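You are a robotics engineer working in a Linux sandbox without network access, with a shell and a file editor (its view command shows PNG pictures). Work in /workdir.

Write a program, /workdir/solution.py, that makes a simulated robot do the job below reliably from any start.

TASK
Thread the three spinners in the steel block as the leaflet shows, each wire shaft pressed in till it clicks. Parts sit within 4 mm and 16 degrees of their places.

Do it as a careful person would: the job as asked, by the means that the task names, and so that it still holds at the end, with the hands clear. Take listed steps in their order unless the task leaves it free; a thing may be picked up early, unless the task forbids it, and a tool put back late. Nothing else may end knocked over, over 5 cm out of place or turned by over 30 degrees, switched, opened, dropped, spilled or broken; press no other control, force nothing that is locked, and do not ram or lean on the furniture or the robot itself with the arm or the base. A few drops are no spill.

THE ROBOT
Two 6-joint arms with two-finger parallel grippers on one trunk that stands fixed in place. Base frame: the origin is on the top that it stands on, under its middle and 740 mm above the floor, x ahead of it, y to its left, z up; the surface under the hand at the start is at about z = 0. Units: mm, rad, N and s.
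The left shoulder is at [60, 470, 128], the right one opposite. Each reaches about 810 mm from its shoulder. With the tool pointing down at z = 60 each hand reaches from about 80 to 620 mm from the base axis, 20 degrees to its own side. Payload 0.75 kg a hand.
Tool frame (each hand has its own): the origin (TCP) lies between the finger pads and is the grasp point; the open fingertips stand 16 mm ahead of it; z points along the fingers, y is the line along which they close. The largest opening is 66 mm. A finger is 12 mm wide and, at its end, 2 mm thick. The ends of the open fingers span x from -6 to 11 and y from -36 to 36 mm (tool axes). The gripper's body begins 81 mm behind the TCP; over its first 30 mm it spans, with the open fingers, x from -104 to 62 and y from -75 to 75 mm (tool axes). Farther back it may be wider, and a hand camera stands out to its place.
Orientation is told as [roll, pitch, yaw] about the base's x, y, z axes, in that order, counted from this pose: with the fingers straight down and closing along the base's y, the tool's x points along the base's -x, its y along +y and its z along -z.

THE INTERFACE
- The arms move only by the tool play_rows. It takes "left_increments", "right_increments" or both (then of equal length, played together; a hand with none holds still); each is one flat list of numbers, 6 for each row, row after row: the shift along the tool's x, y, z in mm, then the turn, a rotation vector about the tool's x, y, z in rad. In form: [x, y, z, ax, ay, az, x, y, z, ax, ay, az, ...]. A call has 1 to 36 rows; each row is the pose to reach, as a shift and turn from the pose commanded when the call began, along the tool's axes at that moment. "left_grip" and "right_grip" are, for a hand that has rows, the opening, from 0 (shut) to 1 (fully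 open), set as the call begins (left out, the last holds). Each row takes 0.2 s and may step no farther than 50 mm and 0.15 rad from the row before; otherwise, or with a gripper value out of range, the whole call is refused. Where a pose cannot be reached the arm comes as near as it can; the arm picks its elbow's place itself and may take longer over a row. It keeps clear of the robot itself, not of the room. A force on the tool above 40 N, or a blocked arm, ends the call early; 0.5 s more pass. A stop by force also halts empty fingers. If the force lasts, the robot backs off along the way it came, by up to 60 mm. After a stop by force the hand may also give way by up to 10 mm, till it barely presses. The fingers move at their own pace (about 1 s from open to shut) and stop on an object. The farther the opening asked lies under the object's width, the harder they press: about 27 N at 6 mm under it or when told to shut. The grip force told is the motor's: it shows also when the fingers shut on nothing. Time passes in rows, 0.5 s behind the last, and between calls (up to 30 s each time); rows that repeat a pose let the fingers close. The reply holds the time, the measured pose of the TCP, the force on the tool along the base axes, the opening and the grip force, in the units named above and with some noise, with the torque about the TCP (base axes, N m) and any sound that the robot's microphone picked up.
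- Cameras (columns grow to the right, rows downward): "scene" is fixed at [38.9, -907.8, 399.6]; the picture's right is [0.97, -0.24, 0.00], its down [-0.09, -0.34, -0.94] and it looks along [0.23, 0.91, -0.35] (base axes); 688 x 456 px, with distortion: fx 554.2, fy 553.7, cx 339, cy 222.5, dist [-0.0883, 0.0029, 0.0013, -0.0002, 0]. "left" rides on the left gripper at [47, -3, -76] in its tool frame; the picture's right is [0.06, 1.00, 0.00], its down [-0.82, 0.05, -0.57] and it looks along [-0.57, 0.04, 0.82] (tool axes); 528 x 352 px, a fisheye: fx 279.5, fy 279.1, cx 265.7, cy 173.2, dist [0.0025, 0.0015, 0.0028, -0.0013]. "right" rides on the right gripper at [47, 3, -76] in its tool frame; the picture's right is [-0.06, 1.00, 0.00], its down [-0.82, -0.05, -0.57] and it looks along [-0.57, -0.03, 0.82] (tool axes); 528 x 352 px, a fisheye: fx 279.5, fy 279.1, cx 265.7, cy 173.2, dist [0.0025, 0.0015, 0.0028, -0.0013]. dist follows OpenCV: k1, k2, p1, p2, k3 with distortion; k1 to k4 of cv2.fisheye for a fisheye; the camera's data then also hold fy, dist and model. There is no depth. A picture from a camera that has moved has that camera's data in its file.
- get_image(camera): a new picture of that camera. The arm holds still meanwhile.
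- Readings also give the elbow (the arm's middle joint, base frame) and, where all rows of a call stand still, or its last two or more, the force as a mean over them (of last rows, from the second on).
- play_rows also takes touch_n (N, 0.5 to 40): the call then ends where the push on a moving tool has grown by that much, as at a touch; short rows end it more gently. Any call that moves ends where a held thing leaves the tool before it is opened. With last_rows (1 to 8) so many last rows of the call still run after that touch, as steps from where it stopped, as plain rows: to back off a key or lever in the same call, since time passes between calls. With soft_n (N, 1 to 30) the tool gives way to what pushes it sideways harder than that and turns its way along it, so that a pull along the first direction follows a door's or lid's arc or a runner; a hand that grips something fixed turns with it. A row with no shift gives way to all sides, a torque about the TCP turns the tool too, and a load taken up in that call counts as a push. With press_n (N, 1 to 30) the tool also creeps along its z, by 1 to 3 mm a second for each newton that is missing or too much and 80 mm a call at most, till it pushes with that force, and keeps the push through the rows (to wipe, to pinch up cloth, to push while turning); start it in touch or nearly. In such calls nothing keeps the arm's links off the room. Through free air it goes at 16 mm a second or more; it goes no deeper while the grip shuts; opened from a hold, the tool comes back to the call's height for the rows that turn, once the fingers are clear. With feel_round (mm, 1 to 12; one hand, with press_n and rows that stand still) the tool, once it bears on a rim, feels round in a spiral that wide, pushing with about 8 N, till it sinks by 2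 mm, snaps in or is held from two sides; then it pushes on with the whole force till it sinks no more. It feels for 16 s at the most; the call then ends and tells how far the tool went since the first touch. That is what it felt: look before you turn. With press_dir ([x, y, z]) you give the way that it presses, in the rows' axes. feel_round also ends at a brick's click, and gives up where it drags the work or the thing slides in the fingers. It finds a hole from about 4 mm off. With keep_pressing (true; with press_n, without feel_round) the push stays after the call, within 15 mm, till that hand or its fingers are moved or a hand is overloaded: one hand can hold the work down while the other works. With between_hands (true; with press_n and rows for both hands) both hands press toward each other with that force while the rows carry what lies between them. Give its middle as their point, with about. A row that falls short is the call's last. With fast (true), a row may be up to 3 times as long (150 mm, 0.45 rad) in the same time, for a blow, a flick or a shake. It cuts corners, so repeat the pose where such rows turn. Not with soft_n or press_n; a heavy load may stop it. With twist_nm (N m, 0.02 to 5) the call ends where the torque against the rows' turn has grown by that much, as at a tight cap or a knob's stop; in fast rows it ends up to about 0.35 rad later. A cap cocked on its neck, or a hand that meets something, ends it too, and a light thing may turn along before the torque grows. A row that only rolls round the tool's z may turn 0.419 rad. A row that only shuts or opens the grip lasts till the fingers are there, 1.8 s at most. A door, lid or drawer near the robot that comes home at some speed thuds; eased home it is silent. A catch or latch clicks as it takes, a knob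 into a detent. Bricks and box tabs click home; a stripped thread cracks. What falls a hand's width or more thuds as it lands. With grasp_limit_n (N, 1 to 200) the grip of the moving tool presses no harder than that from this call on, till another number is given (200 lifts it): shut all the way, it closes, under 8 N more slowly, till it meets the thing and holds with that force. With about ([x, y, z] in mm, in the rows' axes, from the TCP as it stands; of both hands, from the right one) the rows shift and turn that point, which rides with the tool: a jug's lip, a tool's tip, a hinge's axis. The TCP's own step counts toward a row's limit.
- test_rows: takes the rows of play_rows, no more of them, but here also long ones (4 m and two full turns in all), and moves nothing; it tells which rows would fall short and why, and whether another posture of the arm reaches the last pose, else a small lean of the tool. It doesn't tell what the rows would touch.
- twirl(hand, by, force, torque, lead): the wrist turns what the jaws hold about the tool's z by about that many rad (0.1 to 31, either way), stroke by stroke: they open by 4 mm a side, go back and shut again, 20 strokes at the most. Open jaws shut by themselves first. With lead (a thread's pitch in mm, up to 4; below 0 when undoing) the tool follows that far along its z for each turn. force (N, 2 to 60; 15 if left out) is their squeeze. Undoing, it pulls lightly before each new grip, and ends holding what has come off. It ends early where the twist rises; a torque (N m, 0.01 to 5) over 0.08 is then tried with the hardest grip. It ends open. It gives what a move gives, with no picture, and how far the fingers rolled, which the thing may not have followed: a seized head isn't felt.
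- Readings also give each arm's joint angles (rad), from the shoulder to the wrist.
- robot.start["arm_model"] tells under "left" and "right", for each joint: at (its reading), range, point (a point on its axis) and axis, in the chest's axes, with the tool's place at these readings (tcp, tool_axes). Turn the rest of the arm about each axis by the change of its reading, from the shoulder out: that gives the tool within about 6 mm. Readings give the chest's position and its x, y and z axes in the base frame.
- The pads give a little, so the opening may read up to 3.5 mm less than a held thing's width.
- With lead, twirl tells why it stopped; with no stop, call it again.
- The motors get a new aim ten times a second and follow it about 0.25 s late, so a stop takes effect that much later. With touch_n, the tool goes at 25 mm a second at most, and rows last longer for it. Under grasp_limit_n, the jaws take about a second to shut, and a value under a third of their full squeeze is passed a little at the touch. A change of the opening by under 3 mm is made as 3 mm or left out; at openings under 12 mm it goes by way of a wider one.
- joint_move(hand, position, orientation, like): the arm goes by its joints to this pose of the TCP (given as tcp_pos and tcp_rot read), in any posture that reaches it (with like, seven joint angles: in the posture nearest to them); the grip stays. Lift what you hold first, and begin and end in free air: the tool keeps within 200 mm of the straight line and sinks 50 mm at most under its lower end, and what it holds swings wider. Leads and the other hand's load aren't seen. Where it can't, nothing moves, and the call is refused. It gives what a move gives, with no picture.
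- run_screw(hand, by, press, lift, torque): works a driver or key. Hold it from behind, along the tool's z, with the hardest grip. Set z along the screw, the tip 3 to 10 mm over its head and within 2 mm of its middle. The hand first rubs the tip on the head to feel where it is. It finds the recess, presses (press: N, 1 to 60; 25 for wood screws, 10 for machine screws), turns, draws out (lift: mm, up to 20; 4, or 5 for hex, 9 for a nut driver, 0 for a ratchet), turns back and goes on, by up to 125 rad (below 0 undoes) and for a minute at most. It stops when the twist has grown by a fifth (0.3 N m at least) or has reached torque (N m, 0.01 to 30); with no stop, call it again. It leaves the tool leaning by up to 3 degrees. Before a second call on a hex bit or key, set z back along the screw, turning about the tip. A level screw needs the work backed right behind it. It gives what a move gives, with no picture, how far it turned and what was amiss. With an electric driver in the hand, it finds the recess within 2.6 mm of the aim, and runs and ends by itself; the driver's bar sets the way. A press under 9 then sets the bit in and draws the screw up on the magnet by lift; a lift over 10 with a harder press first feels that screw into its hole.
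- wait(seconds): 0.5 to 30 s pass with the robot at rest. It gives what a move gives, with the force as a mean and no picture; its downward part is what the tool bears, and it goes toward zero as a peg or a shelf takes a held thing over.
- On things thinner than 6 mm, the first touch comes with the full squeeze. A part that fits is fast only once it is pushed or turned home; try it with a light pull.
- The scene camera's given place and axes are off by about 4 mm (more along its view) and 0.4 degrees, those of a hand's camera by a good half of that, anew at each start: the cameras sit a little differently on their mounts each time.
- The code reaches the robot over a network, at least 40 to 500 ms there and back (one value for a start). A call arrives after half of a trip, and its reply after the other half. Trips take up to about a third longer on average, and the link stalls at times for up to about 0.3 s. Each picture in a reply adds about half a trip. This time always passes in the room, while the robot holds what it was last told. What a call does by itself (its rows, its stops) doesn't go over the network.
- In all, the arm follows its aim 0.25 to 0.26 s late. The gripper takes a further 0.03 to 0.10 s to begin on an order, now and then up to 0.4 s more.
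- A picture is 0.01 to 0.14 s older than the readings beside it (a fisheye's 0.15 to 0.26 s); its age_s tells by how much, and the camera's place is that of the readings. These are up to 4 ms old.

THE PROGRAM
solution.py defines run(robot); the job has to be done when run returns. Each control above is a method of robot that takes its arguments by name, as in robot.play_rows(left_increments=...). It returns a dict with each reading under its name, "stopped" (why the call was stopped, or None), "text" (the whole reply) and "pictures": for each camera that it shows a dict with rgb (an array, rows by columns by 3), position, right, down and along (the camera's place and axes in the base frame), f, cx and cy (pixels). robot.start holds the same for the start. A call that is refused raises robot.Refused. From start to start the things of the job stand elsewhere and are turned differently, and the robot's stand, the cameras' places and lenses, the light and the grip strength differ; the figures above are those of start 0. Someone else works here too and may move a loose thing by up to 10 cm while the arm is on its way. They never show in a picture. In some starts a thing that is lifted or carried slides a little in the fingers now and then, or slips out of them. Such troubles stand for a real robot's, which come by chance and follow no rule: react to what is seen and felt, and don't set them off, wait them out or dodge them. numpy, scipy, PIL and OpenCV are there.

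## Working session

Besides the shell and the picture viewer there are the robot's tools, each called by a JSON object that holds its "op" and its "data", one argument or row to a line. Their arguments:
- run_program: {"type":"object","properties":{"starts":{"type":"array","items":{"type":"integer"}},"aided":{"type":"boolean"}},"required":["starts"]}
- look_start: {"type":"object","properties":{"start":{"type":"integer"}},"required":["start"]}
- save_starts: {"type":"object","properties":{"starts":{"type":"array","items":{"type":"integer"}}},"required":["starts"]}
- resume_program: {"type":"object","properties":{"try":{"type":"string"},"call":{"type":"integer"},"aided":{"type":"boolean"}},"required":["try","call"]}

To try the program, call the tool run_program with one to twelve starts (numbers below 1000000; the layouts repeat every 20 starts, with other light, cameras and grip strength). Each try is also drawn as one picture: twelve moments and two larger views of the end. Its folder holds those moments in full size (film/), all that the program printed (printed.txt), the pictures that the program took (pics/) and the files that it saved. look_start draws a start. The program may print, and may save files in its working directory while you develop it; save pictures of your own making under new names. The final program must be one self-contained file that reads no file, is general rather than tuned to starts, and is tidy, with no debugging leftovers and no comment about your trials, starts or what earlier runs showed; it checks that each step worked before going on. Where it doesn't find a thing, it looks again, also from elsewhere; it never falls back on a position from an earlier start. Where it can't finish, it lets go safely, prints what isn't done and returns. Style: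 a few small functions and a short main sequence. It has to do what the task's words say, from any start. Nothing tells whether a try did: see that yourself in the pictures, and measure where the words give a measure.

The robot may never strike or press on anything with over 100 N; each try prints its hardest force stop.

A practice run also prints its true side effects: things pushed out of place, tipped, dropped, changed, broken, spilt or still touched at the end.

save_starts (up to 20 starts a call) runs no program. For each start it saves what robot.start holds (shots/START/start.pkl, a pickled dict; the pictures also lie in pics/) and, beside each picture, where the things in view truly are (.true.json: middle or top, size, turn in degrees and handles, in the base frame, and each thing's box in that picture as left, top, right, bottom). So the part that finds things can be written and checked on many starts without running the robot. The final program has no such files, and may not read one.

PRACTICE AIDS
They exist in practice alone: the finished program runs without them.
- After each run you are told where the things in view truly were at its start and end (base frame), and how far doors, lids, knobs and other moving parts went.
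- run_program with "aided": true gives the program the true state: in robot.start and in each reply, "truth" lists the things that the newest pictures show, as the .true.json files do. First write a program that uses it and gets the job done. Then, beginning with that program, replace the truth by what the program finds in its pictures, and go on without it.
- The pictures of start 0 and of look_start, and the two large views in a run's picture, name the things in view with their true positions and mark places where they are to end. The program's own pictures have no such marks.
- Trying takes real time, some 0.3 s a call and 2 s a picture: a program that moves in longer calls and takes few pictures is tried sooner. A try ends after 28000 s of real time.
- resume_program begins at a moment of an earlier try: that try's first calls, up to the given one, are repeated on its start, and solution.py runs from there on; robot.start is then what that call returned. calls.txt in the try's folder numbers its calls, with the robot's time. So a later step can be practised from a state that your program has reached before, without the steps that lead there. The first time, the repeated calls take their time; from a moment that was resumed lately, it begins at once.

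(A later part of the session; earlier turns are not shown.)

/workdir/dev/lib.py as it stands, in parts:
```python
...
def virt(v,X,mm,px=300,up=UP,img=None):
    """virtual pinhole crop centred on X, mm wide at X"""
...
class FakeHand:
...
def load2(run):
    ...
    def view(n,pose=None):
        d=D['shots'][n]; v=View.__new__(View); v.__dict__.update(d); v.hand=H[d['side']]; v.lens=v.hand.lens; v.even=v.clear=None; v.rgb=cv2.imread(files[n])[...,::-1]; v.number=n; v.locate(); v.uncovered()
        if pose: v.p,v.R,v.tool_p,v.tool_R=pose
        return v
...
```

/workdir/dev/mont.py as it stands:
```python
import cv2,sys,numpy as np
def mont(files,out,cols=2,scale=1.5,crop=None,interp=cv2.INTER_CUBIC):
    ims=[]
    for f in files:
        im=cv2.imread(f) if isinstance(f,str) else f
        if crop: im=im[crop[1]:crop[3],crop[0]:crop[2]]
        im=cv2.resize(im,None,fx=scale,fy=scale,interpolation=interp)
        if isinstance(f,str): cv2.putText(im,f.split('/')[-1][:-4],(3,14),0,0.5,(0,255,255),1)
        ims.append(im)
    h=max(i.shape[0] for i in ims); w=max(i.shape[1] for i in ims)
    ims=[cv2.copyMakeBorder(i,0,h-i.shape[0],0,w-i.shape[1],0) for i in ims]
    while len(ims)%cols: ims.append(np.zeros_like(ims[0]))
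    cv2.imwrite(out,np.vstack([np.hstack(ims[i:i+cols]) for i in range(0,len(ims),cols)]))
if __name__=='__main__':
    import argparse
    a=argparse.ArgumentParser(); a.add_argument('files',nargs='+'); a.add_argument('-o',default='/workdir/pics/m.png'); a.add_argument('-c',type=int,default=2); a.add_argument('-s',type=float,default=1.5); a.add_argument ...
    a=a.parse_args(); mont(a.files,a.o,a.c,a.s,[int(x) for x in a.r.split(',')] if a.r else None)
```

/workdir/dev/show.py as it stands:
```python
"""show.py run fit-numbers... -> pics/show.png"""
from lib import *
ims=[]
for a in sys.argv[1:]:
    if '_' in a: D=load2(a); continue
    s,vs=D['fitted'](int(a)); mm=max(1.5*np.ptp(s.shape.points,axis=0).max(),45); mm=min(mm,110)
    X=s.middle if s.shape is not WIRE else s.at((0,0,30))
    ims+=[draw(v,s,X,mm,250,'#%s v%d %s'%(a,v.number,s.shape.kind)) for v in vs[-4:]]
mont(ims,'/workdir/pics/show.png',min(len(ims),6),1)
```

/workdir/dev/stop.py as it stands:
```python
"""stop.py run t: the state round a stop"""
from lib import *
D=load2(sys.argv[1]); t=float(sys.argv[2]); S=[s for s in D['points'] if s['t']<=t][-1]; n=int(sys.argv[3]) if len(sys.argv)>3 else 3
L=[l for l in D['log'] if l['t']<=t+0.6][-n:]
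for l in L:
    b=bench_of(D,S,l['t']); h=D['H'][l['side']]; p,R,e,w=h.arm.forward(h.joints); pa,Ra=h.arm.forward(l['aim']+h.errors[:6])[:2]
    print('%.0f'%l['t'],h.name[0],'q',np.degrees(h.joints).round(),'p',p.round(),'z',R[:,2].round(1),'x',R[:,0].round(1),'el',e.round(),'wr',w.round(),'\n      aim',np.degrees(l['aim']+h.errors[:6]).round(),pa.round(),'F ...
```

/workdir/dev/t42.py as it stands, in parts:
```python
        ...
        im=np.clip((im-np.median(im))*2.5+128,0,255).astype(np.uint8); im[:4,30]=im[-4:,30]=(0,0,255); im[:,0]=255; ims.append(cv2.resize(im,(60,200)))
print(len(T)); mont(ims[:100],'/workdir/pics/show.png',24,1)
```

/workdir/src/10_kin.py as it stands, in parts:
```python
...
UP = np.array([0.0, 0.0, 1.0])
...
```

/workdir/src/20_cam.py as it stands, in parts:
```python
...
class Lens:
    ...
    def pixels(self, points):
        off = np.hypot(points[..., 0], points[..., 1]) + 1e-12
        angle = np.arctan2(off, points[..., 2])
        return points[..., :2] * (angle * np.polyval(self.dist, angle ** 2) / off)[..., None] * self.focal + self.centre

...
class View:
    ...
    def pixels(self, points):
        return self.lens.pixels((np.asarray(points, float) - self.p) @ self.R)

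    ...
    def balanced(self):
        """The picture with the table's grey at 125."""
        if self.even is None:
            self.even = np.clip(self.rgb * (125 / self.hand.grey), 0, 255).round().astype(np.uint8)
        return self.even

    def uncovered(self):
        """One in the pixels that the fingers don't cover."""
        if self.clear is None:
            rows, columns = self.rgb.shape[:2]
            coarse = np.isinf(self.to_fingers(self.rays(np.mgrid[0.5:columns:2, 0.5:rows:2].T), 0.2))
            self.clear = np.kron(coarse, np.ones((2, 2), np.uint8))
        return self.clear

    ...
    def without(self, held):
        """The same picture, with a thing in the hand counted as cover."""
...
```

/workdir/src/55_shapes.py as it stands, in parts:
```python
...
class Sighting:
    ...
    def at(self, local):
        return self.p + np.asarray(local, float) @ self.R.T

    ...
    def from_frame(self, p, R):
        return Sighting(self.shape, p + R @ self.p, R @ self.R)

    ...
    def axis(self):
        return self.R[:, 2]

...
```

```bash
cd /workdir; python3 dev/summ.py 032_start18 032_start19 032_start2 2>&1 | cut -c1-220
```

```text
## 032_start18
  134 orange steel wire      S.31#0(l45) h.36 h.35 T.72 x in O.31[0.3 ]#5
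  259 green steel wire       S.28#6(l45) h.36 h.44 T.66 xx in O.28[0.4 ]#12
  377 purple steel wire      S.24#13(l45) h.35 h.39 T.76 x in O.28[-0.6 ]#18
  458 orange orange skirt    S.54#19(l50) h.40 h.41 T.20 x in O.49[-0.3 ]#24
  555 green green skirt      S.49#25(l40) h.50 h.62 T.20 x in O.60[0.6 ]#30
  649 purple purple skirt    S.30#31(l40) h.45 h.39 T.20 xwxwx T.20 xxwx T.20 xxwxwx T.20 xJ !!the purple skirt does not
       O.00[-1.6 ]#53 O.00[77.9 ]#54 S.44#55(l40) h.53 h.44 T.20 xwxwx T.20 xwxwxJ T.20 xxxwxJ T.20 xx in O.58[1.1 ]#77
 1590 orange brass weight    S.62#78(l60) h.60 h.75 T.20 xx in O.52[0.8 ]#84
 1693 green brass weight     S.36#85(l30) h.50 h.62 T.20 x in O.57[1.1 ]#90
 1785 purple brass weight    S.52#91(l70) h.63 h.58 T.20 xx in O.59[1.5 ]#97
 1897 orange black bead      S.43#98(r20) h.46 h.54 T.20 x in O.38[-0.1 ]#103
 1999 green yellow bead      S.36#104(r20) h.46 h.38 T.20 x in O.28[0.4 ]#109
 2082 purple white bead      S.41#110(r30) h.19 h.09 T.20 xxx <stopped in row 6 (right hand):> !!stopped in row 6 (right
       O.03[6.4 ]#117 O.06[28.9 ]#118 S.10#119(r60) h.06 h.04 T.20 x in O.09[1.6 ]#124 O.10[1.6 ]#125 !!the white bead has not
       O.14[1.1 ]#126
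 2645 orange gold blade      S.37#127(r40) h.35 h.53 T.20 xx in O.46[-1.1 0]#133
 2756 align orange {}       
 2756 green gold blade       S.47#134(r40) h.45 h.53 T.20 xx in O.43[0.6 1]#140
 2875 align green {}        
 2875 purple purple bead     S.70#141(r40) h.58 h.58 T.20 x in O.63[0.9 ]#146
 2964 orange white bead      S.30#147(r10) h.14 h.11 T.20 xx in O.19[0.7 ]#153
 3076 green red bead         S.61#154(r20) h.59 h.65 T.20 x in O.68[1.0 ]#159
 3169 purple silver blade    S.27#160(r100) h.16 h.07 T.20 x <stopped in row 5 (right hand):> !!stopped in row 5 (right
       O.01[-1.2 -87]#165 O.03[-3.0 165]#166 S.22#167(r100) h.20 h.08 T.20 xxx T.20 x in O.15[1.5 -92]#177
 3618 align purple {}        turn93 S.15#178(l150) S.10#179(l150) !!the fingers missed the silver
       O.13[2.5 -116]#180 turn116 S.10#181(l10) !!the fingers missed the silver
       O.16[2.5 175]#182 turn-176 S.04#183(l10) S.05#184(l100) S.03#185(l100) !!the fingers missed the silver
       O.14[2.1 -115]#186 turn115 S.07#187(l-90) S.02#188 !!the silver blade is not
       O.17[2.4 168]#189 turn-168 S.12#190(l0) S.08#191(l20) S.07#192(l20) !!the fingers missed the silver
      
## 032_start19
  110 orange steel wire      S.33#0(l45) h.35 h.26 T.69 x in O.27[-0.5 ]#5
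  209 green steel wire       S.30#6(l45) h.34 h.36 T.78 xx in O.24[-0.4 ]#12
  310 purple steel wire      S.28#13(l45) h.35 h.33 T.78 x in O.26[-0.4 ]#18
  375 orange orange skirt    S.51#19(l50) h.38 h.41 T.20 xx in O.42[1.0 ]#25
  465 green green skirt      S.51#26(l40) h.49 h.47 T.20 x in O.48[1.2 ]#31
  544 purple purple skirt    S.53#32(l40) h.40 h.47 T.20 xJ T.20 xx in O.48[0.6 ]#41
  662 orange brass weight    S.49#42(l50) h.64 h.50 T.20 x in O.59[1.0 ]#47
  757 green brass weight     S.41#48(l20) h.45 h.62 T.20 x in O.64[0.9 ]#53
  835 purple brass weight    S.48#54(l0) h.50 h.40 T.20 xx in O.50[0.9 ]#60
  942 orange black bead      S.51#61(r10) h.52 h.55 T.20 x in O.52[1.1 ]#66
 1024 green yellow bead      S.43#67(r20) h.50 h.61 T.20 xxx in O.47[0.6 ]#74
 1138 purple white bead      S.38#75(r20) h.10 h.25 T.20 x in O.20[-0.0 ]#80
 1230 orange gold blade      S.54#81(r60) h.49 h.61 T.20 xxxw T.20 xxwxw T.20 xxxwxw T.20 xwxxxx !!the gold blade does not
       O.00[3.0 -40]#107 O.00[48.8 -165]#108 S.01#109 !!the gold blade is not
       O.00[2.1 -34]#110 O.00[-0.0 -40]#111 S.34#112(r80) !!the fingers missed the gold
       O.00[2.0 -33]#113 O.00[0.0 -42]#114 S.30#115(r80) !!the fingers missed the gold
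       O.00[0.6 -67]#116 O.00[-1.5 -54]#117 S.32#118(r80) !!the fingers missed the gold
      
## 032_start2
  111 orange steel wire      S.33#0(l45) h.39 h.40 T.75 x in O.33[-0.3 ]#5
  199 green steel wire       S.33#6(l45) h.37 h.38 T.77 x in O.27[-0.6 ]#11
  277 purple steel wire      S.29#12(l45) h.43 h.34 T.82 x in O.33[-0.5 ]#17
  360 orange orange skirt    S.46#18(l40) h.41 h.36 T.20 x in O.35[0.1 ]#23
  437 green green skirt      S.47#24(l100) h.57 h.53 T.10 xxxw T.10 xwxx T.10 xwxxx T.10 xwxwxwxxw !!the green skirt does not
       O.00[0.2 ]#50 O.00[33.5 ]#51 S.48#52(l90) h.36 h.37 T.20 xxx T.20 xxx T.20 xxxx T.20 xxxxx !!the green skirt does not
       O.00[-1.1 ]#78 O.00[8.2 ]#79 S.51#80(l90) h.50 h.59 T.20 xwxwx T.20 xwxwx T.20 xx in O.55[0.6 ]#96
 1608 purple purple skirt    S.51#97(l30) h.41 h.55 T.20 x in O.54[0.6 ]#102
 1697 orange brass weight    S.58#103(l40) h.52 h.68 T.20 x in O.63[0.3 ]#108
 1770 green brass weight     S.59#109(l30) h.46 h.63 T.20 x in O.67[0.7 ]#114
 1846 purple brass weight    S.67#115(l40) h.55 h.61 T.20 x in O.66[0.5 ]#120
 1922 orange black bead      S.50#121(r30) h.45 h.51 T.20 x in O.47[0.6 ]#126
 1997 green yellow bead      S.41#127(r20) h.52 h.44 T.20 xx in O.34[0.5 ]#133
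 2082 purple white bead      S.25#134(r20) h.17 h.23 T.20 x in O.28[0.3 ]#139
 2162 orange gold blade      S.45#140(r60) h.39 h.55 T.20 xwxxw T.20 xwxwx T.20 xwxwxx T.20 xwxwxxx !!the gold blade does not
       O.02[0.1 88]#166 O.01[-2.0 136]#167 S.32#168(r60) h.35 h.52 T.20 xwxwx T.20 xwxx T.20 xxwxx T.20 xwxxxx !!the gold blade does not
       O.03[0.5 -152]#194 O.02[0.0 -155]#195 S.45#196(r40) h.43 h.51 T.20 x in O.53[-0.5 -35]#201
 3162 align orange {}        turn35 S.35#202(l20) O.51[-0.1 -3]#204
 3206 green gold blade       !!no gold blade in sight
       O.03[-10.3 99]#205 O.01[-5.2 100]#206 S.36#207(r70) !!the fingers missed the gold
       O.02[-2.1 112]#208 O.01[-1.9 99]#209 S.28#210(r70) !!the fingers missed the gold
       O.02[-1.8 90]#211 O.01[0.1 90]#212 S.28#213(r70) !!the fingers missed the gold
       O.01[-14.7 129]#214 O.02[-13.5 -175]#215 S.29#216(r70) !!the fingers missed the gold
      
```

```bash
cd /workdir; export OPENBLAS_NUM_THREADS=1; python3 dev/summ.py 032_start6 032_start1 032_start16 2>&1 | cut -c1-220; grep -n "" runs/032_start16/log.txt | awk -F: '{print}' | sed -n '/ 7[0-9][0-9] =====/,/ 1[1-9][0-9][0-9] /p' | cut -c1-230 | head -60
```

```text
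## 032_start6
  111 purple steel wire      S.21#0(l45) h.28 h.28 T.77 x in O.23[0.3 ]#5
  203 green steel wire       S.24#6(l45) h.27 h.29 T.77 xx in O.24[0.2 ]#12
  296 orange steel wire      S.27#13(l55) h.28 h.25 T.61 x in O.22[0.9 ]#18
  377 purple purple skirt    S.48#19(l40) h.41 h.48 T.20 x in O.50[1.9 ]#24
  455 green green skirt      shift S.41#25(l-100) h.46 S.42#28(l80) h.44 h.41 T.20 xx in O.50[1.6 ]#34
  618 orange orange skirt    S.45#35(l40) h.32 h.36 T.20 x in O.36[0.2 ]#40
  705 purple brass weight    S.43#41(l20) h.58 h.61 T.20 x in O.47[1.7 ]#46
  783 green brass weight     S.34#47(l90) <stopped in row 6 (left hand):> !!stopped in row 6 (left
       O.00[7.4 ]#49 O.00[38.6 ]#50 S.37#51(l80) h.41 h.46 T.20 xx in O.49[0.6 ]#57
 1060 orange brass weight    S.28#58(l30) h.53 h.53 T.20 xwxwx T.20 xwxx T.20 xwxxx T.20 xwxxwxxw !!the brass weight does not
       O.00[4.1 ]#84 O.00[4.7 ]#85 S.36#86(l40) h.51 h.59 T.20 xx in O.52[0.6 ]#92
 1648 purple white bead      S.44#93(r10) h.22 h.18 T.20 x in O.20[1.1 ]#98
 1735 green yellow bead      S.41#99(r10) h.44 h.51 T.20 x in O.52[1.8 ]#104
 1816 orange black bead      S.51#105(r20) h.59 h.58 T.20 xwxwxw T.20 xwxx T.20 xwxwxxw T.20 xwx in O.48[1.5 ]#127
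 2196 purple purple bead     S.77#128(r20) h.72 h.77 T.20 x in O.72[1.1 ]#133
 2272 green gold blade       S.43#134(r30) h.51 h.63 T.20 xwxwx in O.62[0.5 3]#141
 2387 align green {}        
 2387 orange gold blade      S.44#142(r-40) h.34 h.40 T.20 x in O.56[1.9 77]#147
 2467 align orange {}        turn-78 S.53#148(r10) O.53[1.8 1]#150
 2517 purple silver blade    shift S.24#151(r50) h.33 S.16#154(r40) h.13 h.13 T.20 xwxwxw T.20 x in O.12[0.6 0]#164
 2730 align purple {}       
 2730 green red bead         S.69#165(r20) h.69 h.71 T.20 xwxwxw T.20 xwxx T.20 xxxxw T.20 xwxxxx !!the red bead does not
       O.00[4.2 ]#191 O.00[44.2 ]#192 S.69#193(r20) h.64 h.80 T.20 xwxwx T.20 xwxx T.20 xwxwxwx T.20 xwxwxxx !!the red bead does not
       O.00[4.2 ]#219 O.00[43.8 ]#220 S.19#221(r0) !!the fingers missed the red
       O.00[2.0 ]#222 O.00[0.5 ]#223 S.73#224(r-0) h.66 h.71 T.20 x in O.67[2.2 ]#229
 3968 orange white bead      S.38#230(r20) h.25 h.27 T.20 xxwx T.20 xwxwx T.20 xx in O.15[2.7 ]#246
 4166 purple red bead        S.71#247(r10) h.65 h.69 T.20 x in O.71[2.1 ]#252
 4235 align purple {'look_first': O.11[0.7 1]#253
 4247 align green {'look_first': O.53[1.0 4]#254
 4260 align orange {'look_first': O.52[2.2 -2]#255
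## 032_start1
  118 orange steel wire      S.32#0(l45) h.33 h.32 T.57 x in O.32[-0.3 ]#5
  219 green steel wire       S.29#6(l45) h.31 h.29 T.69 x in O.25[-0.1 ]#11
  301 purple steel wire      S.22#12(l45) h.22 h.33 T.77 x in O.26[0.2 ]#17
  375 orange orange skirt    S.37#18(l70) S.33#19(l70) h.47 h.53 T.20 x in O.53[0.5 ]#24
  480 green green skirt      S.47#25(l40) h.39J T.20 xxx in O.59[0.7 ]#32
  607 purple purple skirt    S.52#33(l40) h.50 h.44 T.20 x in O.47[1.0 ]#38
  690 orange brass weight    S.52#39(l40) h.63 h.66 T.20 xx in O.58[0.5 ]#45
  786 green brass weight     S.45#46(l20) h.57 h.53 T.20 x in O.65[0.8 ]#51
  874 purple brass weight    S.47#52(l20) h.58 h.58 T.20 x in O.56[1.0 ]#57
  973 orange black bead      S.51#58(r20) h.52 h.50 T.20 xxwx T.20 x in O.40[-0.2 ]#68
 1114 green yellow bead      S.44#69(r10) h.49 h.53 T.20 x in O.52[-0.5 ]#74
 1198 purple white bead      S.42#75(r20) h.23 h.22 T.20 xx in O.06[-0.7 ]#81 O.22[-0.8 ]#82
 1306 orange gold blade      S.49#83(r70) h.58 h.60 T.20 xwxwx T.20 xxx T.20 xwxwxwx T.20 xwxwxxx !!the gold blade does not
       O.00[-0.9 -31]#109 O.03[61.9 73]#110 S.45#111(r60) h.46 h.59 T.20 x in O.54[-0.5 -0]#116
 1965 align orange {}       
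 1965 green gold blade       S.50#117(r60) h.51 h.70 T.20 x in O.48[-0.6 -37]#122
 2038 align green {}         turn37 S.48#123(r-0) O.46[-0.3 1]#125
 2098 purple purple bead     S.76#126(r30) h.71 h.78 T.20 xx in O.70[-0.2 ]#132
 2197 orange white bead      S.40#133(r20) h.19 h.18 T.20 x in O.16[1.0 ]#138
 2269 green red bead         S.64#139(r20) h.65 h.74 T.20 x in O.71[0.1 ]#144
 2344 purple silver blade    S.38#145(r50) h.15 h.11 T.20 xx in O.28[6.4 -1]#151 !!the silver blade has not
       O.16[7.9 -3]#152 S.06#153(l20) S.03#154(l20) !!the fingers missed the silver
       O.18[7.6 -3]#155 S.39#156(l10) h.32 h.26 T.20 x in O.26[1.1 -1]#161
 2857 align purple {}       
 2857 purple red bead        S.61#162(r30) h.45 h.64 T.20 xx in O.70[0.5 ]#168
 2944 align purple {'look_first': O.20[0.9 -3]#169
 2956 align green {'look_first': O.41[-0.3 1]#170
 2968 align orange {'look_first': O.43[0.3 3]#171
## 032_start16
  128 purple steel wire      S.24#0(l45) h.30 h.31 T.72 x in O.27[1.5 ]#5
  235 green steel wire       S.26#6(l45) h.29 h.35 T.63 xxx in O.25[0.4 ]#13
  347 orange steel wire      S.27#14(l45) h.33 h.38 T.71 x in <stopped in row 28 (left hand):> !!stopped in row 28 (left
       O.16[0.3 ]#19
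  603 purple purple skirt    S.52#20(l40) h.45 h.45 T.20 x in O.45[2.0 ]#25
  699 green green skirt      S.45#26(l40) h.43 h.47 T.20 x in O.46[0.5 ]#31
  788 orange orange skirt    S.53#32(l90) h.54 h.43 T.20 x in O.44[0.3 ]#37
  886 purple brass weight    S.59#38(l50) h.45 h.29 T.10 xJ !!no way to bring the
       <heard: thud> <stopped in row 12 (left hand):> !!stopped in row 12 (left
       O.00[-6.5 ]#44 O.00[14.7 ]#45 S.38#46(l50) h.51 <stopped in row 29 (left hand):> !!stopped in row 29 (left
       <heard: thud> <stopped in row 7 (left hand):> !!stopped in row 7 (left
       O.00[4.2 ]#49 O.00[87.7 ]#50 S.34#51(l70) h.53 h.52 T.20 xx in O.58[7.3 ]#57 !!the brass weight has not
      
126:  788 ===== orange orange skirt cpu 57 calls 351
127:  788  plan left orange skirt at [332.7 373.7  17.9] tilt 103 cost 2.6 w15 op28 lean 90 slant 13 pad [ 2.5 10.5]
128:  798   sharpen orange skirt score 0.53 match 0.59 moved [-1.3 -0.5  1.4] turned 2.2 tilt 102.3 low 2.0 #32
129:  798   replanned left orange skirt at [331.4 373.1  19.0] tilt 102 cost 1.5 w15 op28 lean 90 slant 12 pad [ 2.5 10.5]
130:  811   shut 13.5 off [0.6 0.0 0.0] [ 0.3  0.1 -0.0]
131:  811   in hand y 0.0 #33
132:  814    loose score 0.57 match 0.73 moved [-1.1  0.4  1.3] turned [-0.1  0.1 -0.5] 
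133:  814   held score 0.54 match 0.69 moved [-0.6  0.3  0.2] turned [-0.0  0.0 -0.9] y 0.30 lean 90 op 13.5 #34
134:  814   descent cost 0.6 heading 102 above 3
135:  831    loose score 0.45 match 0.65 moved [ 0.1  0.5 -0.8] turned [ 0.1 -1.5 -0.9] 
136:  831   held score 0.43 match 0.63 moved [ 0.0  0.4 -0.9] turned [ 0.2 -0.0 -2.5] y 0.40 lean 90 op 13.5 #35
137:  831   target match 0.20 moved [ 0.1 -1.9  0.0] #36
138:  831   descent cost 0.5 heading 102 above 3
139:  848   hover [-0.1  0.4  6.1]
140:  850    depth 2 [-0.3  0.4  0.1]
141:  852    depth 5.5 [-0.2  0.2  0.2]
142:  855    depth 9.5 [-0.1  0.2  0.1]
143:  860    apart [1.7 0.4] [-0.1  0.3  0.6]
144:  867   seated [ 1.0 -0.7  2.5] 13.5
145:  880   on station score 0.44 match 0.57 off [0.1 0.0 0.3] tilt 0.3 heading 0.6 #37
146:  886 ===== purple brass weight cpu 60 calls 392
147:  886  plan left brass weight at [307.1 169.2  16.2] tilt 2 cost 1.2 w14 op27 lean 50 slant 52 pad [ 2.5 10.5]
148:  897   sharpen brass weight score 0.59 match 0.62 moved [-1.2  1.1  1.6] turned 0.0 tilt 0.0 low 17.8 #38
149:  897   replanned left brass weight at [305.9 170.3  17.8] tilt 0 cost 1.3 w14 op27 lean 50 slant 50 pad [2.5 8.0]
150:  909   shut 12.5 off [-0.6 -0.5  0.6] [0.2 0.0 0.1]
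151:  909   in hand y 0.5 #39
152:  912    loose score 0.49 match 0.54 moved [ 0.3  0.4 -0.4] turned [ -2.6 -11.3  -3.9] 
153:  912   held score 0.45 match 0.51 moved [-0.0  0.4 -0.2] turned [-1.6 -0.0  0.5] y 0.45 lean 50 op 12.5 #40
154:  912   descent cost 0.8 heading 132 above 10
155:  922    loose score 0.28 match 0.33 moved [ 1.3  0.3 -2.0] turned [-0.3 -8.4  0.3] 
156:  922   held score 0.29 match 0.34 moved [ 0.2  0.3 -1.8] turned [-0.1  0.0 -0.9] y 0.34 lean 50 op 12.9 #41
157:  922   target match 0.10 moved [-1.7 -0.3  0.0] #42
158:  922   descent cost 0.6 heading 138 above 3
159:  938   hover [0.1 0.2 7.4]
160:  941    depth 2 [-0.1 -1.4  8.6]
161:  943    loose score 0.34 match 0.39 moved [ 0.4  0.0 -2.3] turned [ -0.9 -39.0  -1.6] TAKEN
162:  943   held score 0.34 match 0.39 moved [ 0.4  0.0 -2.3] turned [ -0.9 -39.0  -1.6] y 0.04 lean 11 op 12.5 #43
163:  946   descent cost inf heading 0 above 82
164:  946 !!!!! no way to bring the brass weight down as it is held ['attempt', 'put_on', 'search', 'plan_descent']
165:  949   lay down [450.0 480.0   1.5] tilt 0
166:  953    >> heard: thud
167:  953    >> stopped in row 12 (left hand): the held thing left the tool; the commanded pose is now the measured one
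168:  953 !!!!! stopped in row 12 (left hand): the held thing left the tool; the commanded pose is now the measured one ['start_afresh', 'get_clear', 'lay_down', 'travel', 'swing', 'follow', 'send']
169: 1110   on station score 0.00 match 0.11 off [-0.1  3.4 -6.5] tilt 5.2 heading -4.6 #44
```

```bash
cd /workdir; export OPENBLAS_NUM_THREADS=1; python3 dev/stop.py 032_start16 962 16 | cut -c1-200
```

```text
927 l q [ 48.  33.  62.  43.  55. -62.] p [389. -62. 190.] z [-0.1 -0.8 -0.6] x [ 0.1  0.6 -0.8] el [ 202.  311.  346.] wr [ 403.   89.  320.] 
      aim [ 48.  30.  63.  44.  54. -63.] [387. -60. 215.] F [ 15.2 -16.2   4.4   0.2   0.2  -0.2] op 12.5 gaps [  6.  52.]
929 l q [ 48.  33.  63.  44.  54. -63.] p [389. -62. 190.] z [-0.1 -0.8 -0.6] x [ 0.   0.6 -0.8] el [ 202.  312.  347.] wr [ 402.   91.  318.] 
      aim [ 47.  30.  64.  44.  54. -64.] [392. -56. 212.] F [ 13.4 -16.5   4.    0.3   0.2  -0.3] op 12.5 gaps [  6.  52.]
931 l q [ 48.  33.  63.  44.  54. -64.] p [390. -63. 190.] z [-0.1 -0.8 -0.6] x [ 0.1  0.6 -0.8] el [ 201.  313.  348.] wr [ 401.   91.  317.] 
      aim [ 47.  32.  64.  43.  53. -65.] [395. -56. 193.] F [ 10.5 -13.3  10.9   0.    0.3  -0.3] op 12.5 gaps [  6.  52.]
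932 l q [ 48.  33.  63.  43.  54. -63.] p [390. -62. 190.] z [-0.1 -0.8 -0.6] x [ 0.1  0.6 -0.8] el [ 201.  312.  347.] wr [ 401.   90.  318.] 
      aim [ 47.  32.  63.  43.  54. -63.] [396. -58. 204.] F [-10.6   6.7  -4.3  -0.3  -0.2   0.2] op 12.5 gaps [  6.  52.]
934 l q [ 48.  33.  64.  45.  54. -64.] p [390. -62. 190.] z [-0.1 -0.8 -0.6] x [ 0.1  0.6 -0.8] el [ 202.  313.  348.] wr [ 402.   92.  317.] 
      aim [ 47.  32.  64.  44.  54. -64.] [391. -57. 193.] F [ 11.6 -13.2  10.3   0.2   0.   -0.2] op 12.5 gaps [  6.  52.]
936 l q [ 48.  33.  63.  43.  54. -63.] p [389. -62. 190.] z [-0.1 -0.8 -0.6] x [ 0.1  0.6 -0.8] el [ 201.  312.  348.] wr [ 400.   90.  319.] 
      aim [ 48.  32.  62.  43.  54. -63.] [390. -61. 202.] F [-8.1  6.9 -0.9 -0.3 -0.2  0.3] op 12.5 gaps [  6.  52.]
938 l q [ 48.  32.  64.  44.  54. -64.] p [389. -62. 190.] z [-0.1 -0.8 -0.6] x [ 0.1  0.6 -0.8] el [ 201.  313.  348.] wr [ 401.   92.  317.] 
      aim [ 47.  32.  64.  44.  54. -64.] [393. -57. 192.] F [  7.5 -10.8  10.3   0.2   0.2  -0.3] op 12.5 gaps [  6.  52.]
941 l q [ 48.  32.  64.  45.  53. -65.] p [389. -64. 189.] z [-0.1 -0.8 -0.6] x [ 0.1  0.6 -0.8] el [ 200.  313.  348.] wr [ 400.   91.  315.] 
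      aim [ 48.  32.  65.  44.  53. -65.] [389. -60. 186.] F [ 11.8 -14.   12.7   0.2   0.1  -0.3] op 12.5 gaps [  6.  52.]
943 l q [ 48.  33.  62.  43.  56. -62.] p [387. -60. 192.] z [-0.1 -0.8 -0.7] x [ 0.1  0.7 -0.8] el [ 201.  312.  348.] wr [ 401.   90.  323.] 
      aim [ 47.  32.  61.  42.  56. -62.] [394. -58. 209.] F [-19.2  16.3  -8.8  -0.3  -0.1   0.2] op 12.5 gaps [  6.  52.]
946 l q [ 48.  33.  60.  41.  58. -60.] p [388. -59. 200.] z [-0.1 -0.7 -0.7] x [ 0.1  0.7 -0.7] el [ 201.  312.  347.] wr [ 402.   90.  333.] 
      aim [ 47.  30.  59.  41.  57. -61.] [392. -56. 235.] F [-13.   10.4 -13.1  -0.2  -0.    0.2] op 12.5 gaps [ 13.  52.]
948 l q [ 48.  33.  55.  38.  62. -56.] p [389. -57. 221.] z [-0.1 -0.7 -0.7] x [ 0.1  0.7 -0.7] el [ 202.  312.  347.] wr [ 403.   89.  356.] 
      aim [ 47.  32.  54.  38.  62. -56.] [394. -55. 244.] F [-15.   13.4 -11.   -0.4  -0.    0.2] op 12.5 gaps [ 29.  52.]
949 l q [ 48.  33.  55.  38.  62. -56.] p [390. -57. 221.] z [-0.1 -0.7 -0.7] x [ 0.1  0.7 -0.7] el [ 202.  312.  347.] wr [ 403.   89.  357.] 
      aim [ 47.  32.  54.  38.  62. -56.] [394. -55. 244.] F [ 1.2 -3.1  0.3 -0.2 -0.   0.1] op 12.5 gaps [ 29.  52.]
953 l q [ 23.  22.  83.  24.  55. -58.] p [ 519.  198.  131.] z [ 0.2 -0.5 -0.9] x [-0.3  0.8 -0.5] el [ 214.  403.  382.] wr [ 481.  289.  305.] 
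      aim [ -6.   9. 114.  10.  48. -60.] [ 452.  483.   58.] F [-12.5   4.3  -5.3   0.   -0.4   0.1] op 0.0 gaps [ 50.  52.]
954 l q [ 23.  22.  82.  24.  55. -58.] p [ 520.  197.  132.] z [ 0.2 -0.5 -0.9] x [-0.3  0.8 -0.5] el [ 214.  403.  382.] wr [ 481.  287.  306.] 
      aim [ 23.  21.  83.  24.  55. -58.] [ 521.  199.  139.] F [-3.7  1.4 -4.6 -0.1 -0.1  0.1] op 15.8 gaps [ 44.  48.]
958 l q [ 23.  20.  66.  21.  72. -50.] p [ 522.  197.  244.] z [ 0.2 -0.5 -0.9] x [-0.3  0.8 -0.5] el [ 203.  408.  390.] wr [ 477.  289.  415.] 
      aim [ 23.  19.  66.  20.  72. -50.] [ 522.  200.  245.] F [-12.2   3.5  -7.5  -0.1  -0.4   0.1] op 15.8 gaps [ 96.  52.]
959 l q [ 23.  20.  66.  20.  72. -50.] p [ 523.  199.  243.] z [ 0.2 -0.5 -0.9] x [-0.3  0.8 -0.5] el [ 203.  408.  390.] wr [ 478.  290.  415.] 
      aim [ 23.  19.  66.  20.  72. -50.] [ 522.  200.  245.] F [ 4.1 -1.7  0.4 -0.2 -0.1  0.1] op 15.8 gaps [ 96.  52.]
```

```bash
cd /workdir/dev; export OPENBLAS_NUM_THREADS=1; cat > t50.py <<'E'
from lib import *
D=load2('032_start16'); ims=[]
for k in (38,40,41,42,43):
    s,vs=D['fitted'](k)
    for v in vs[-2:]:
        if k in (42,): continue
        ims.append(cv2.putText(D['view'](v.number).balanced()[...,::-1].copy(),'#%d v%d'%(k,v.number),(5,15),0,0.5,(0,255,255),1))
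mont(ims,'/workdir/pics/show.png',3,1)
E
python3 t50.py; cat /workdir/runs/032_start16/printed.txt | head -20
```

```text
Trouble: stopped in row 28 (left hand): the force on the tool passed its limit at 44 N (the readings are from after the stop); the commanded pose is now the measured one
Trouble: no way to bring the brass weight down as it is held
Trouble: stopped in row 12 (left hand): the held thing left the tool; the commanded pose is now the measured one
Trouble: stopped in row 29 (left hand): the arm was blocked (hand on something outside); the commanded pose is now the measured one
Trouble: stopped in row 7 (left hand): the held thing left the tool; the commanded pose is now the measured one
Trouble: the brass weight has not come to its seat
Not finished: given up after 5 attempts.
Missing at the purple label: brass weight, white bead, purple bead, silver blade, red bead
Missing at the green label: brass weight, yellow bead, gold blade, red bead
Missing at the orange label: brass weight, black bead, gold blade, white bead
```

View /workdir/pics/show.png

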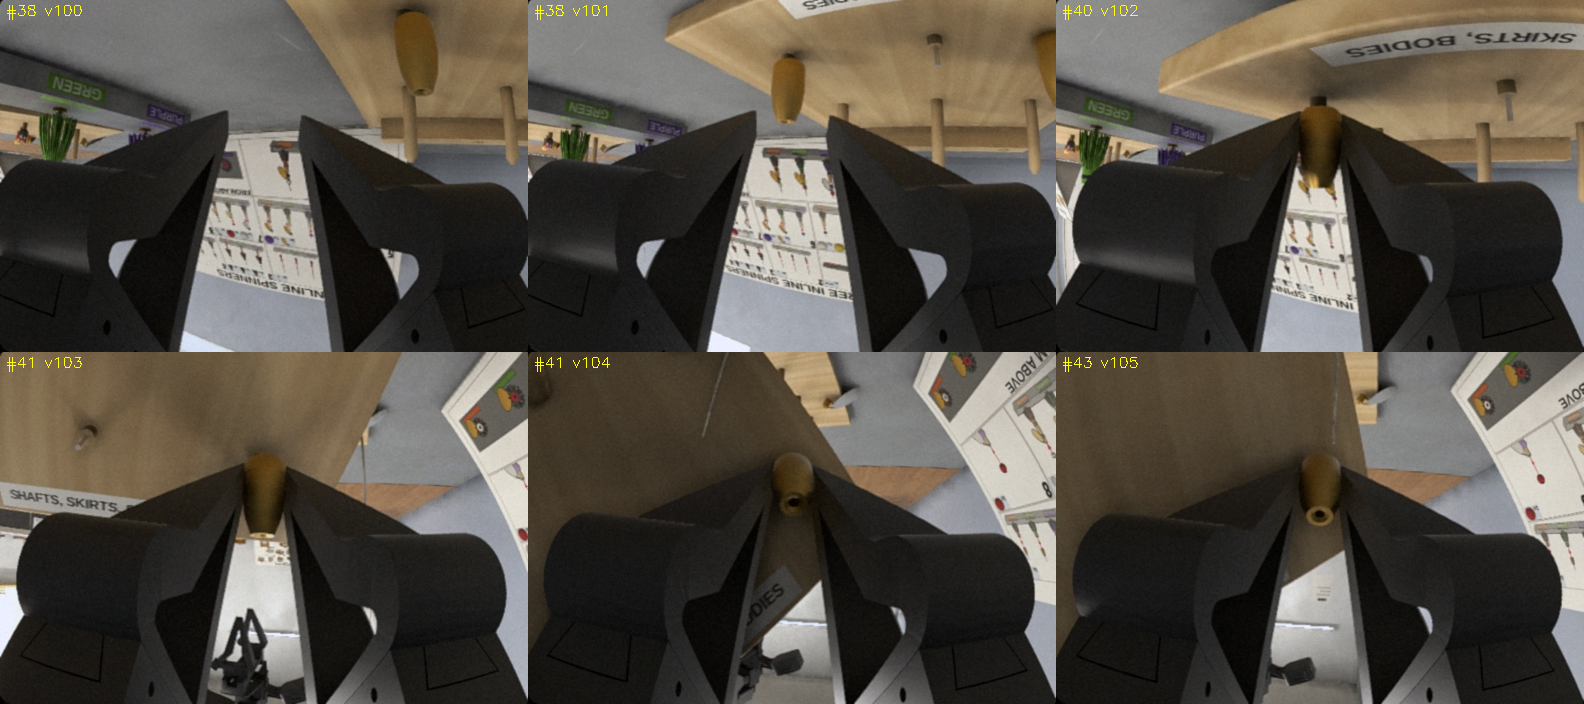

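```bash
cd /workdir; export OPENBLAS_NUM_THREADS=1; python3 dev/stop.py 032_start16 923 13 | cut -c1-200; cd dev; cat > t51.py <<'E'
from lib import *
D=load2('032_start16'); s,vs=D['fitted'](38); ims=[]
for n in (100,101,102):
    v=D['view'](n); X=s.at((0,0,0)) if n<102 else v.tool_p+v.tool_R@[2.5,0,14]
    ims.append(virt(v,X,70,480,img=v.balanced())[0]); print(v.tool_p)
mont(ims,'/workdir/pics/show.png',3,1)
E
python3 t51.py
```

```text
886 l q [ 19. -28. 106.   0. 101.  20.] p [ 256.  401.  283.] z [ 0. -0. -1.] x [-1. -0. -0.] el [-23. 499. 420.] wr [ 253.  401.  483.] 
      aim [ 19. -29. 106.  -0. 102.  19.] [ 253.  403.  286.] F [ 9.  -3.8  6.9 -0.2 -0.2 -0. ] op 25.4 gaps [ 99.  39.]
888 l q [ 19. -28. 106.   0. 101.  20.] p [ 255.  401.  282.] z [ 0. -0. -1.] x [-1. -0. -0.] el [-24. 499. 420.] wr [ 253.  402.  482.] 
      aim [ 19. -29. 106.   0. 102.  20.] [ 253.  402.  287.] F [ 6.  -2.9  3.8  0.  -0.   0. ] op 25.4 gaps [ 99.  39.]
894 l q [ 70.   7. 133. -98.  30. 126.] p [ 297.  121.   64.] z [ 0.7 -0.4 -0.6] x [-0.5  0.3 -0.8] el [  92.  380.  417.] wr [ 160.  200.  187.] 
      aim [ 70.   7. 133. -99.  31. 127.] [ 295.  121.   63.] F [ 0.  -1.8  4.9  0.  -0.3  0.3] op 25.4 gaps [ 19.  40.]
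897 l q [  66.   -1.  146. -108.   29.  135.] p [ 287.  183.   60.] z [ 0.7 -0.4 -0.6] x [-0.5  0.3 -0.8] el [  80.  421.  428.] wr [ 151.  262.  184.] 
      aim [  67.   -1.  146. -108.   30.  135.] [ 286.  184.   61.] F [ 0.8 -1.3  5.1 -0.   0.2  0. ] op 25.4 gaps [ 11.  33.]
900 l q [  66.    0.  145. -109.   28.  137.] p [ 284.  181.   50.] z [ 0.7 -0.4 -0.6] x [-0.6  0.3 -0.8] el [  84.  413.  426.] wr [ 152.  259.  178.] 
      aim [  66.    0.  145. -109.   28.  136.] [ 285.  178.   53.] F [-5.3  7.3  3.3  0.  -0.3  0.2] op 25.4 gaps [  8.  33.]
902 l q [  65.    3.  145. -112.   28.  139.] p [ 289.  178.   44.] z [ 0.7 -0.4 -0.6] x [-0.6  0.3 -0.8] el [  89.  403.  424.] wr [ 157.  255.  172.] 
      aim [  65.    2.  144. -112.   28.  139.] [ 291.  175.   47.] F [-5.7  6.7  2.2  0.  -0.3  0.2] op 25.4 gaps [  5.  33.]
904 l q [  64.    4.  144. -114.   28.  141.] p [ 295.  177.   39.] z [ 0.7 -0.4 -0.6] x [-0.6  0.3 -0.8] el [  93.  398.  422.] wr [ 163.  254.  168.] 
      aim [  64.    4.  143. -115.   28.  141.] [ 297.  173.   43.] F [-6.4  7.4  2.9  0.  -0.3  0.2] op 25.4 gaps [  5.  31.]
906 l q [  64.    5.  143. -116.   28.  142.] p [ 300.  174.   37.] z [ 0.7 -0.4 -0.6] x [-0.6  0.3 -0.8] el [  97.  393.  420.] wr [ 168.  251.  166.] 
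      aim [  63.    5.  143. -117.   28.  143.] [ 301.  171.   40.] F [-5.8  7.6  3.2 -0.  -0.3  0.3] op 25.4 gaps [  5.  28.]
907 l q [  63.    6.  143. -118.   28.  143.] p [ 302.  172.   33.] z [ 0.7 -0.4 -0.6] x [-0.6  0.3 -0.8] el [ 100.  388.  419.] wr [ 171.  250.  162.] 
      aim [  63.    6.  142. -119.   28.  144.] [ 305.  170.   38.] F [-5.7  7.2  3.9  0.   0.3 -0. ] op 25.4 gaps [  3.  23.]
909 l q [  63.    6.  143. -118.   28.  144.] p [ 303.  172.   34.] z [ 0.7 -0.4 -0.6] x [-0.6  0.3 -0.8] el [ 100.  388.  419.] wr [ 171.  250.  162.] 
      aim [  63.    6.  143. -118.   28.  144.] [ 304.  170.   39.] F [-2.   3.1  0.   0.  -0.1 -0. ] op 12.5 gaps [-1. 23.]
912 l q [  63.    0.  142. -102.   25.  128.] p [ 299.  173.   59.] z [ 0.6 -0.4 -0.7] x [-0.6  0.3 -0.8] el [  86.  415.  427.] wr [ 169.  250.  191.] 
      aim [  63.   -2.  141. -103.   25.  127.] [ 303.  167.   78.] F [ -3.1   0.6 -11.5  -0.1  -0.1   0.3] op 12.5 gaps [  2.  39.]
919 l q [ 49.  30.  71.  46.  55. -74.] p [355. -50. 164.] z [-0.2 -0.7 -0.7] x [ 0.2  0.6 -0.7] el [ 192.  317.  356.] wr [ 386.   95.  297.] 
      aim [ 49.  29.  70.  48.  55. -74.] [357. -54. 184.] F [-17.9  19.6  -8.3   0.   -0.3   0.2] op 12.5 gaps [ 21.  45.]
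922 l q [ 42.  39.  51.  46.  68. -72.] p [424. -37. 193.] z [-0.2 -0.7 -0.6] x [ 0.2  0.6 -0.8] el [ 234.  312.  322.] wr [ 457.  111.  323.] 
      aim [ 41.  38.  51.  46.  68. -72.] [436. -31. 207.] F [-25.5  14.6  -7.9  -0.1  -0.2   0.1] op 12.9 gaps [ 28.  52.]
[ 296.79  121.52   64.32]
[ 286.66  183.59   60.51]
[ 298.73  173.19   59.35]
```

View /workdir/pics/show.png

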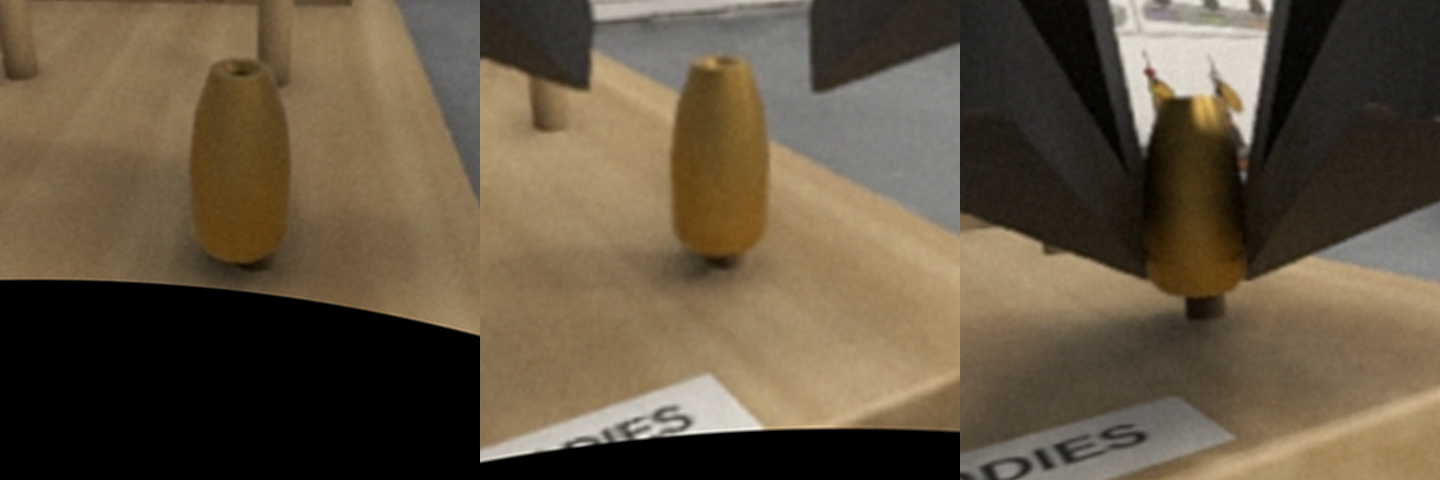

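```bash
cd /workdir/dev; export OPENBLAS_NUM_THREADS=1
cat > t52.py <<'E'
from lib import *
def grain(view, points):
    where = view.pixels(points).astype(np.float32)
    clear = cv2.erode(cv2.remap(view.uncovered(), where, None, cv2.INTER_NEAREST), np.ones((3, 3))).astype(np.float32)
    bright = np.log(cv2.remap(view.balanced(), where, None, cv2.INTER_LINEAR).mean(-1) + 10).astype(np.float32)
    fine, coarse = (cv2.GaussianBlur(bright * clear, (0, 0), s) / (cv2.GaussianBlur(clear, (0, 0), s) + 1e-3) for s in (0.8, 3))
    return np.tanh((fine - coarse) / 0.03) * clear, clear
def scores(before, after, centre, rises):
    g=np.arange(-75,75.1,1.5); P=np.dstack([*np.meshgrid(g,g),np.zeros((len(g),)*2)])+centre
    B=[grain(v,P) for v in before]; out=[]
    for r in rises:
        a,ca=grain(after,P+r*UP); m=4; num=0; da=0; db=0
        for b,cb in B:
            num=num+cv2.matchTemplate(a,b[m:-m,m:-m],cv2.TM_CCORR); da=da+cv2.matchTemplate(a*a,cb[m:-m,m:-m],cv2.TM_CCORR); db=db+cv2.matchTemplate(ca,(b*b)[m:-m,m:-m],cv2.TM_CCORR)
        out.append((num/np.sqrt(da*db+1)).max())
    return np.array(out)
rows=[]
for run in sorted(glob.glob('/workdir/runs/03[12]_start*')):
    run=os.path.basename(run)
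    try: D=load2(run)
    except Exception as e: print(run,e); continue
    F=D['fits']
    for k in range(2,len(F)):
        if F[k]['word'].startswith('  held') and F[k-1]['word'].startswith('  in hand') and F[k-2]['word'].startswith('  sharpen'):
            s,vs=D['fitted'](k-2); h,_=D['fitted'](k)
            if s.axis[2]<0.97 or s.p[2]<14: continue
            after=D['view'](F[k]['views'][0][0]); h.site=None
            if min(np.linalg.norm((s.p-b[1])[:2]) for b in D['points'][0]['boards'].values())>120: continue
            after=after.without(h)
            sc=scores(vs[-2:],after,np.r_[s.p[:2],12],(0,8,16,24)); foot=h.from_frame(after.tool_p,after.tool_R)
            rows.append((sc[0]-sc[1:].max(),run,k,str(s.shape),sc,foot.p-s.p,np.degrees(np.arccos(min(1,foot.axis[2])))))
rows.sort(key=lambda r:r[0]); print(len(rows))
for r in rows[:14]+rows[len(rows)//2:len(rows)//2+3]: print('%.2f'%r[0],*r[1:6],'%.1f'%r[6])
dev=np.array([np.linalg.norm(r[5][:2]) for r in rows]); print('lateral',np.percentile(dev,[50,75,90,99]),'tilt',np.percentile([r[6] for r in rows],[50,75,90,99]))
E
python3 t52.py
```

```text
121
-0.52 032_start15 20 purple skirt [ 0.    0.21  0.52  0.35] [-0.54  0.5  64.33] 0.7
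-0.18 032_start16 40 brass weight [ 0.06  0.14  0.08  0.23] [-4.28  1.18 25.56] 2.6
-0.11 032_start19 21 orange skirt [ 0.12  0.23  0.16  0.12] [  2.11   1.09  29.94] 2.4
-0.10 032_start13 2 steel wire [ 0.28  0.35  0.38  0.23] [ 0.36 -0.17 33.32] 0.9
-0.09 031_start1 39 green skirt [ 0.16  0.26  0.19  0.19] [-0.98 -0.52 30.87] 2.8
-0.06 031_start9 12 steel wire [ 0.17  0.23  0.22  0.21] [ 0.94 -0.17 33.38] 0.4
-0.03 032_start10 16 steel wire [ 0.34  0.37  0.2   0.13] [ 0.17 -0.93 33.42] 0.7
-0.03 032_start1 8 steel wire [ 0.33  0.36  0.2   0.18] [ 0.63 -1.02 32.7 ] 0.2
-0.03 032_start18 8 steel wire [ 0.39  0.42  0.32  0.08] [-0.57 -0.26 32.73] 0.4
-0.02 032_start14 19 steel wire [ 0.32  0.34  0.33  0.25] [  1.97   0.39  30.21] 0.6
-0.01 032_start18 2 steel wire [ 0.4   0.41  0.3   0.27] [-0.94  1.62 30.87] 0.6
-0.01 032_start2 2 steel wire [ 0.29  0.3   0.29  0.18] [ 0.38 -1.1  32.14] 0.3
-0.01 031_start0 2 steel wire [ 0.42  0.43  0.37  0.19] [-2.09  0.21 31.27] 0.1
-0.01 032_start19 8 steel wire [ 0.28  0.29  0.09  0.12] [ 0.43 -0.64 35.48] 0.2
0.18 032_start2 14 steel wire [ 0.47  0.29  0.18  0.15] [-1.02 -0.28 30.81] 0.2
0.18 032_start2 8 steel wire [ 0.37  0.19  0.13  0.16] [ 0.42 -0.56 34.53] 0.2
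0.18 032_start6 8 steel wire [ 0.38  0.19  0.09  0.11] [-1.87 -0.92 30.02] 0.7
lateral [ 1.18  1.74  2.38  4.3 ] tilt [ 0.49  0.72  1.15  8.03]
```

```bash
cd /workdir/dev; export OPENBLAS_NUM_THREADS=1; python3 show.py 032_start18 177 178 179 180 181 182 183 186 189; grep -a -A12 "turned\|blade" ../runs/032_start18/printed.txt | head -5
```

```text
Trouble: the fingers missed the silver blade
Trouble: the fingers missed the silver blade
Trouble: the fingers missed the silver blade
Trouble: the silver blade is not where it was
Trouble: the fingers missed the silver blade
```

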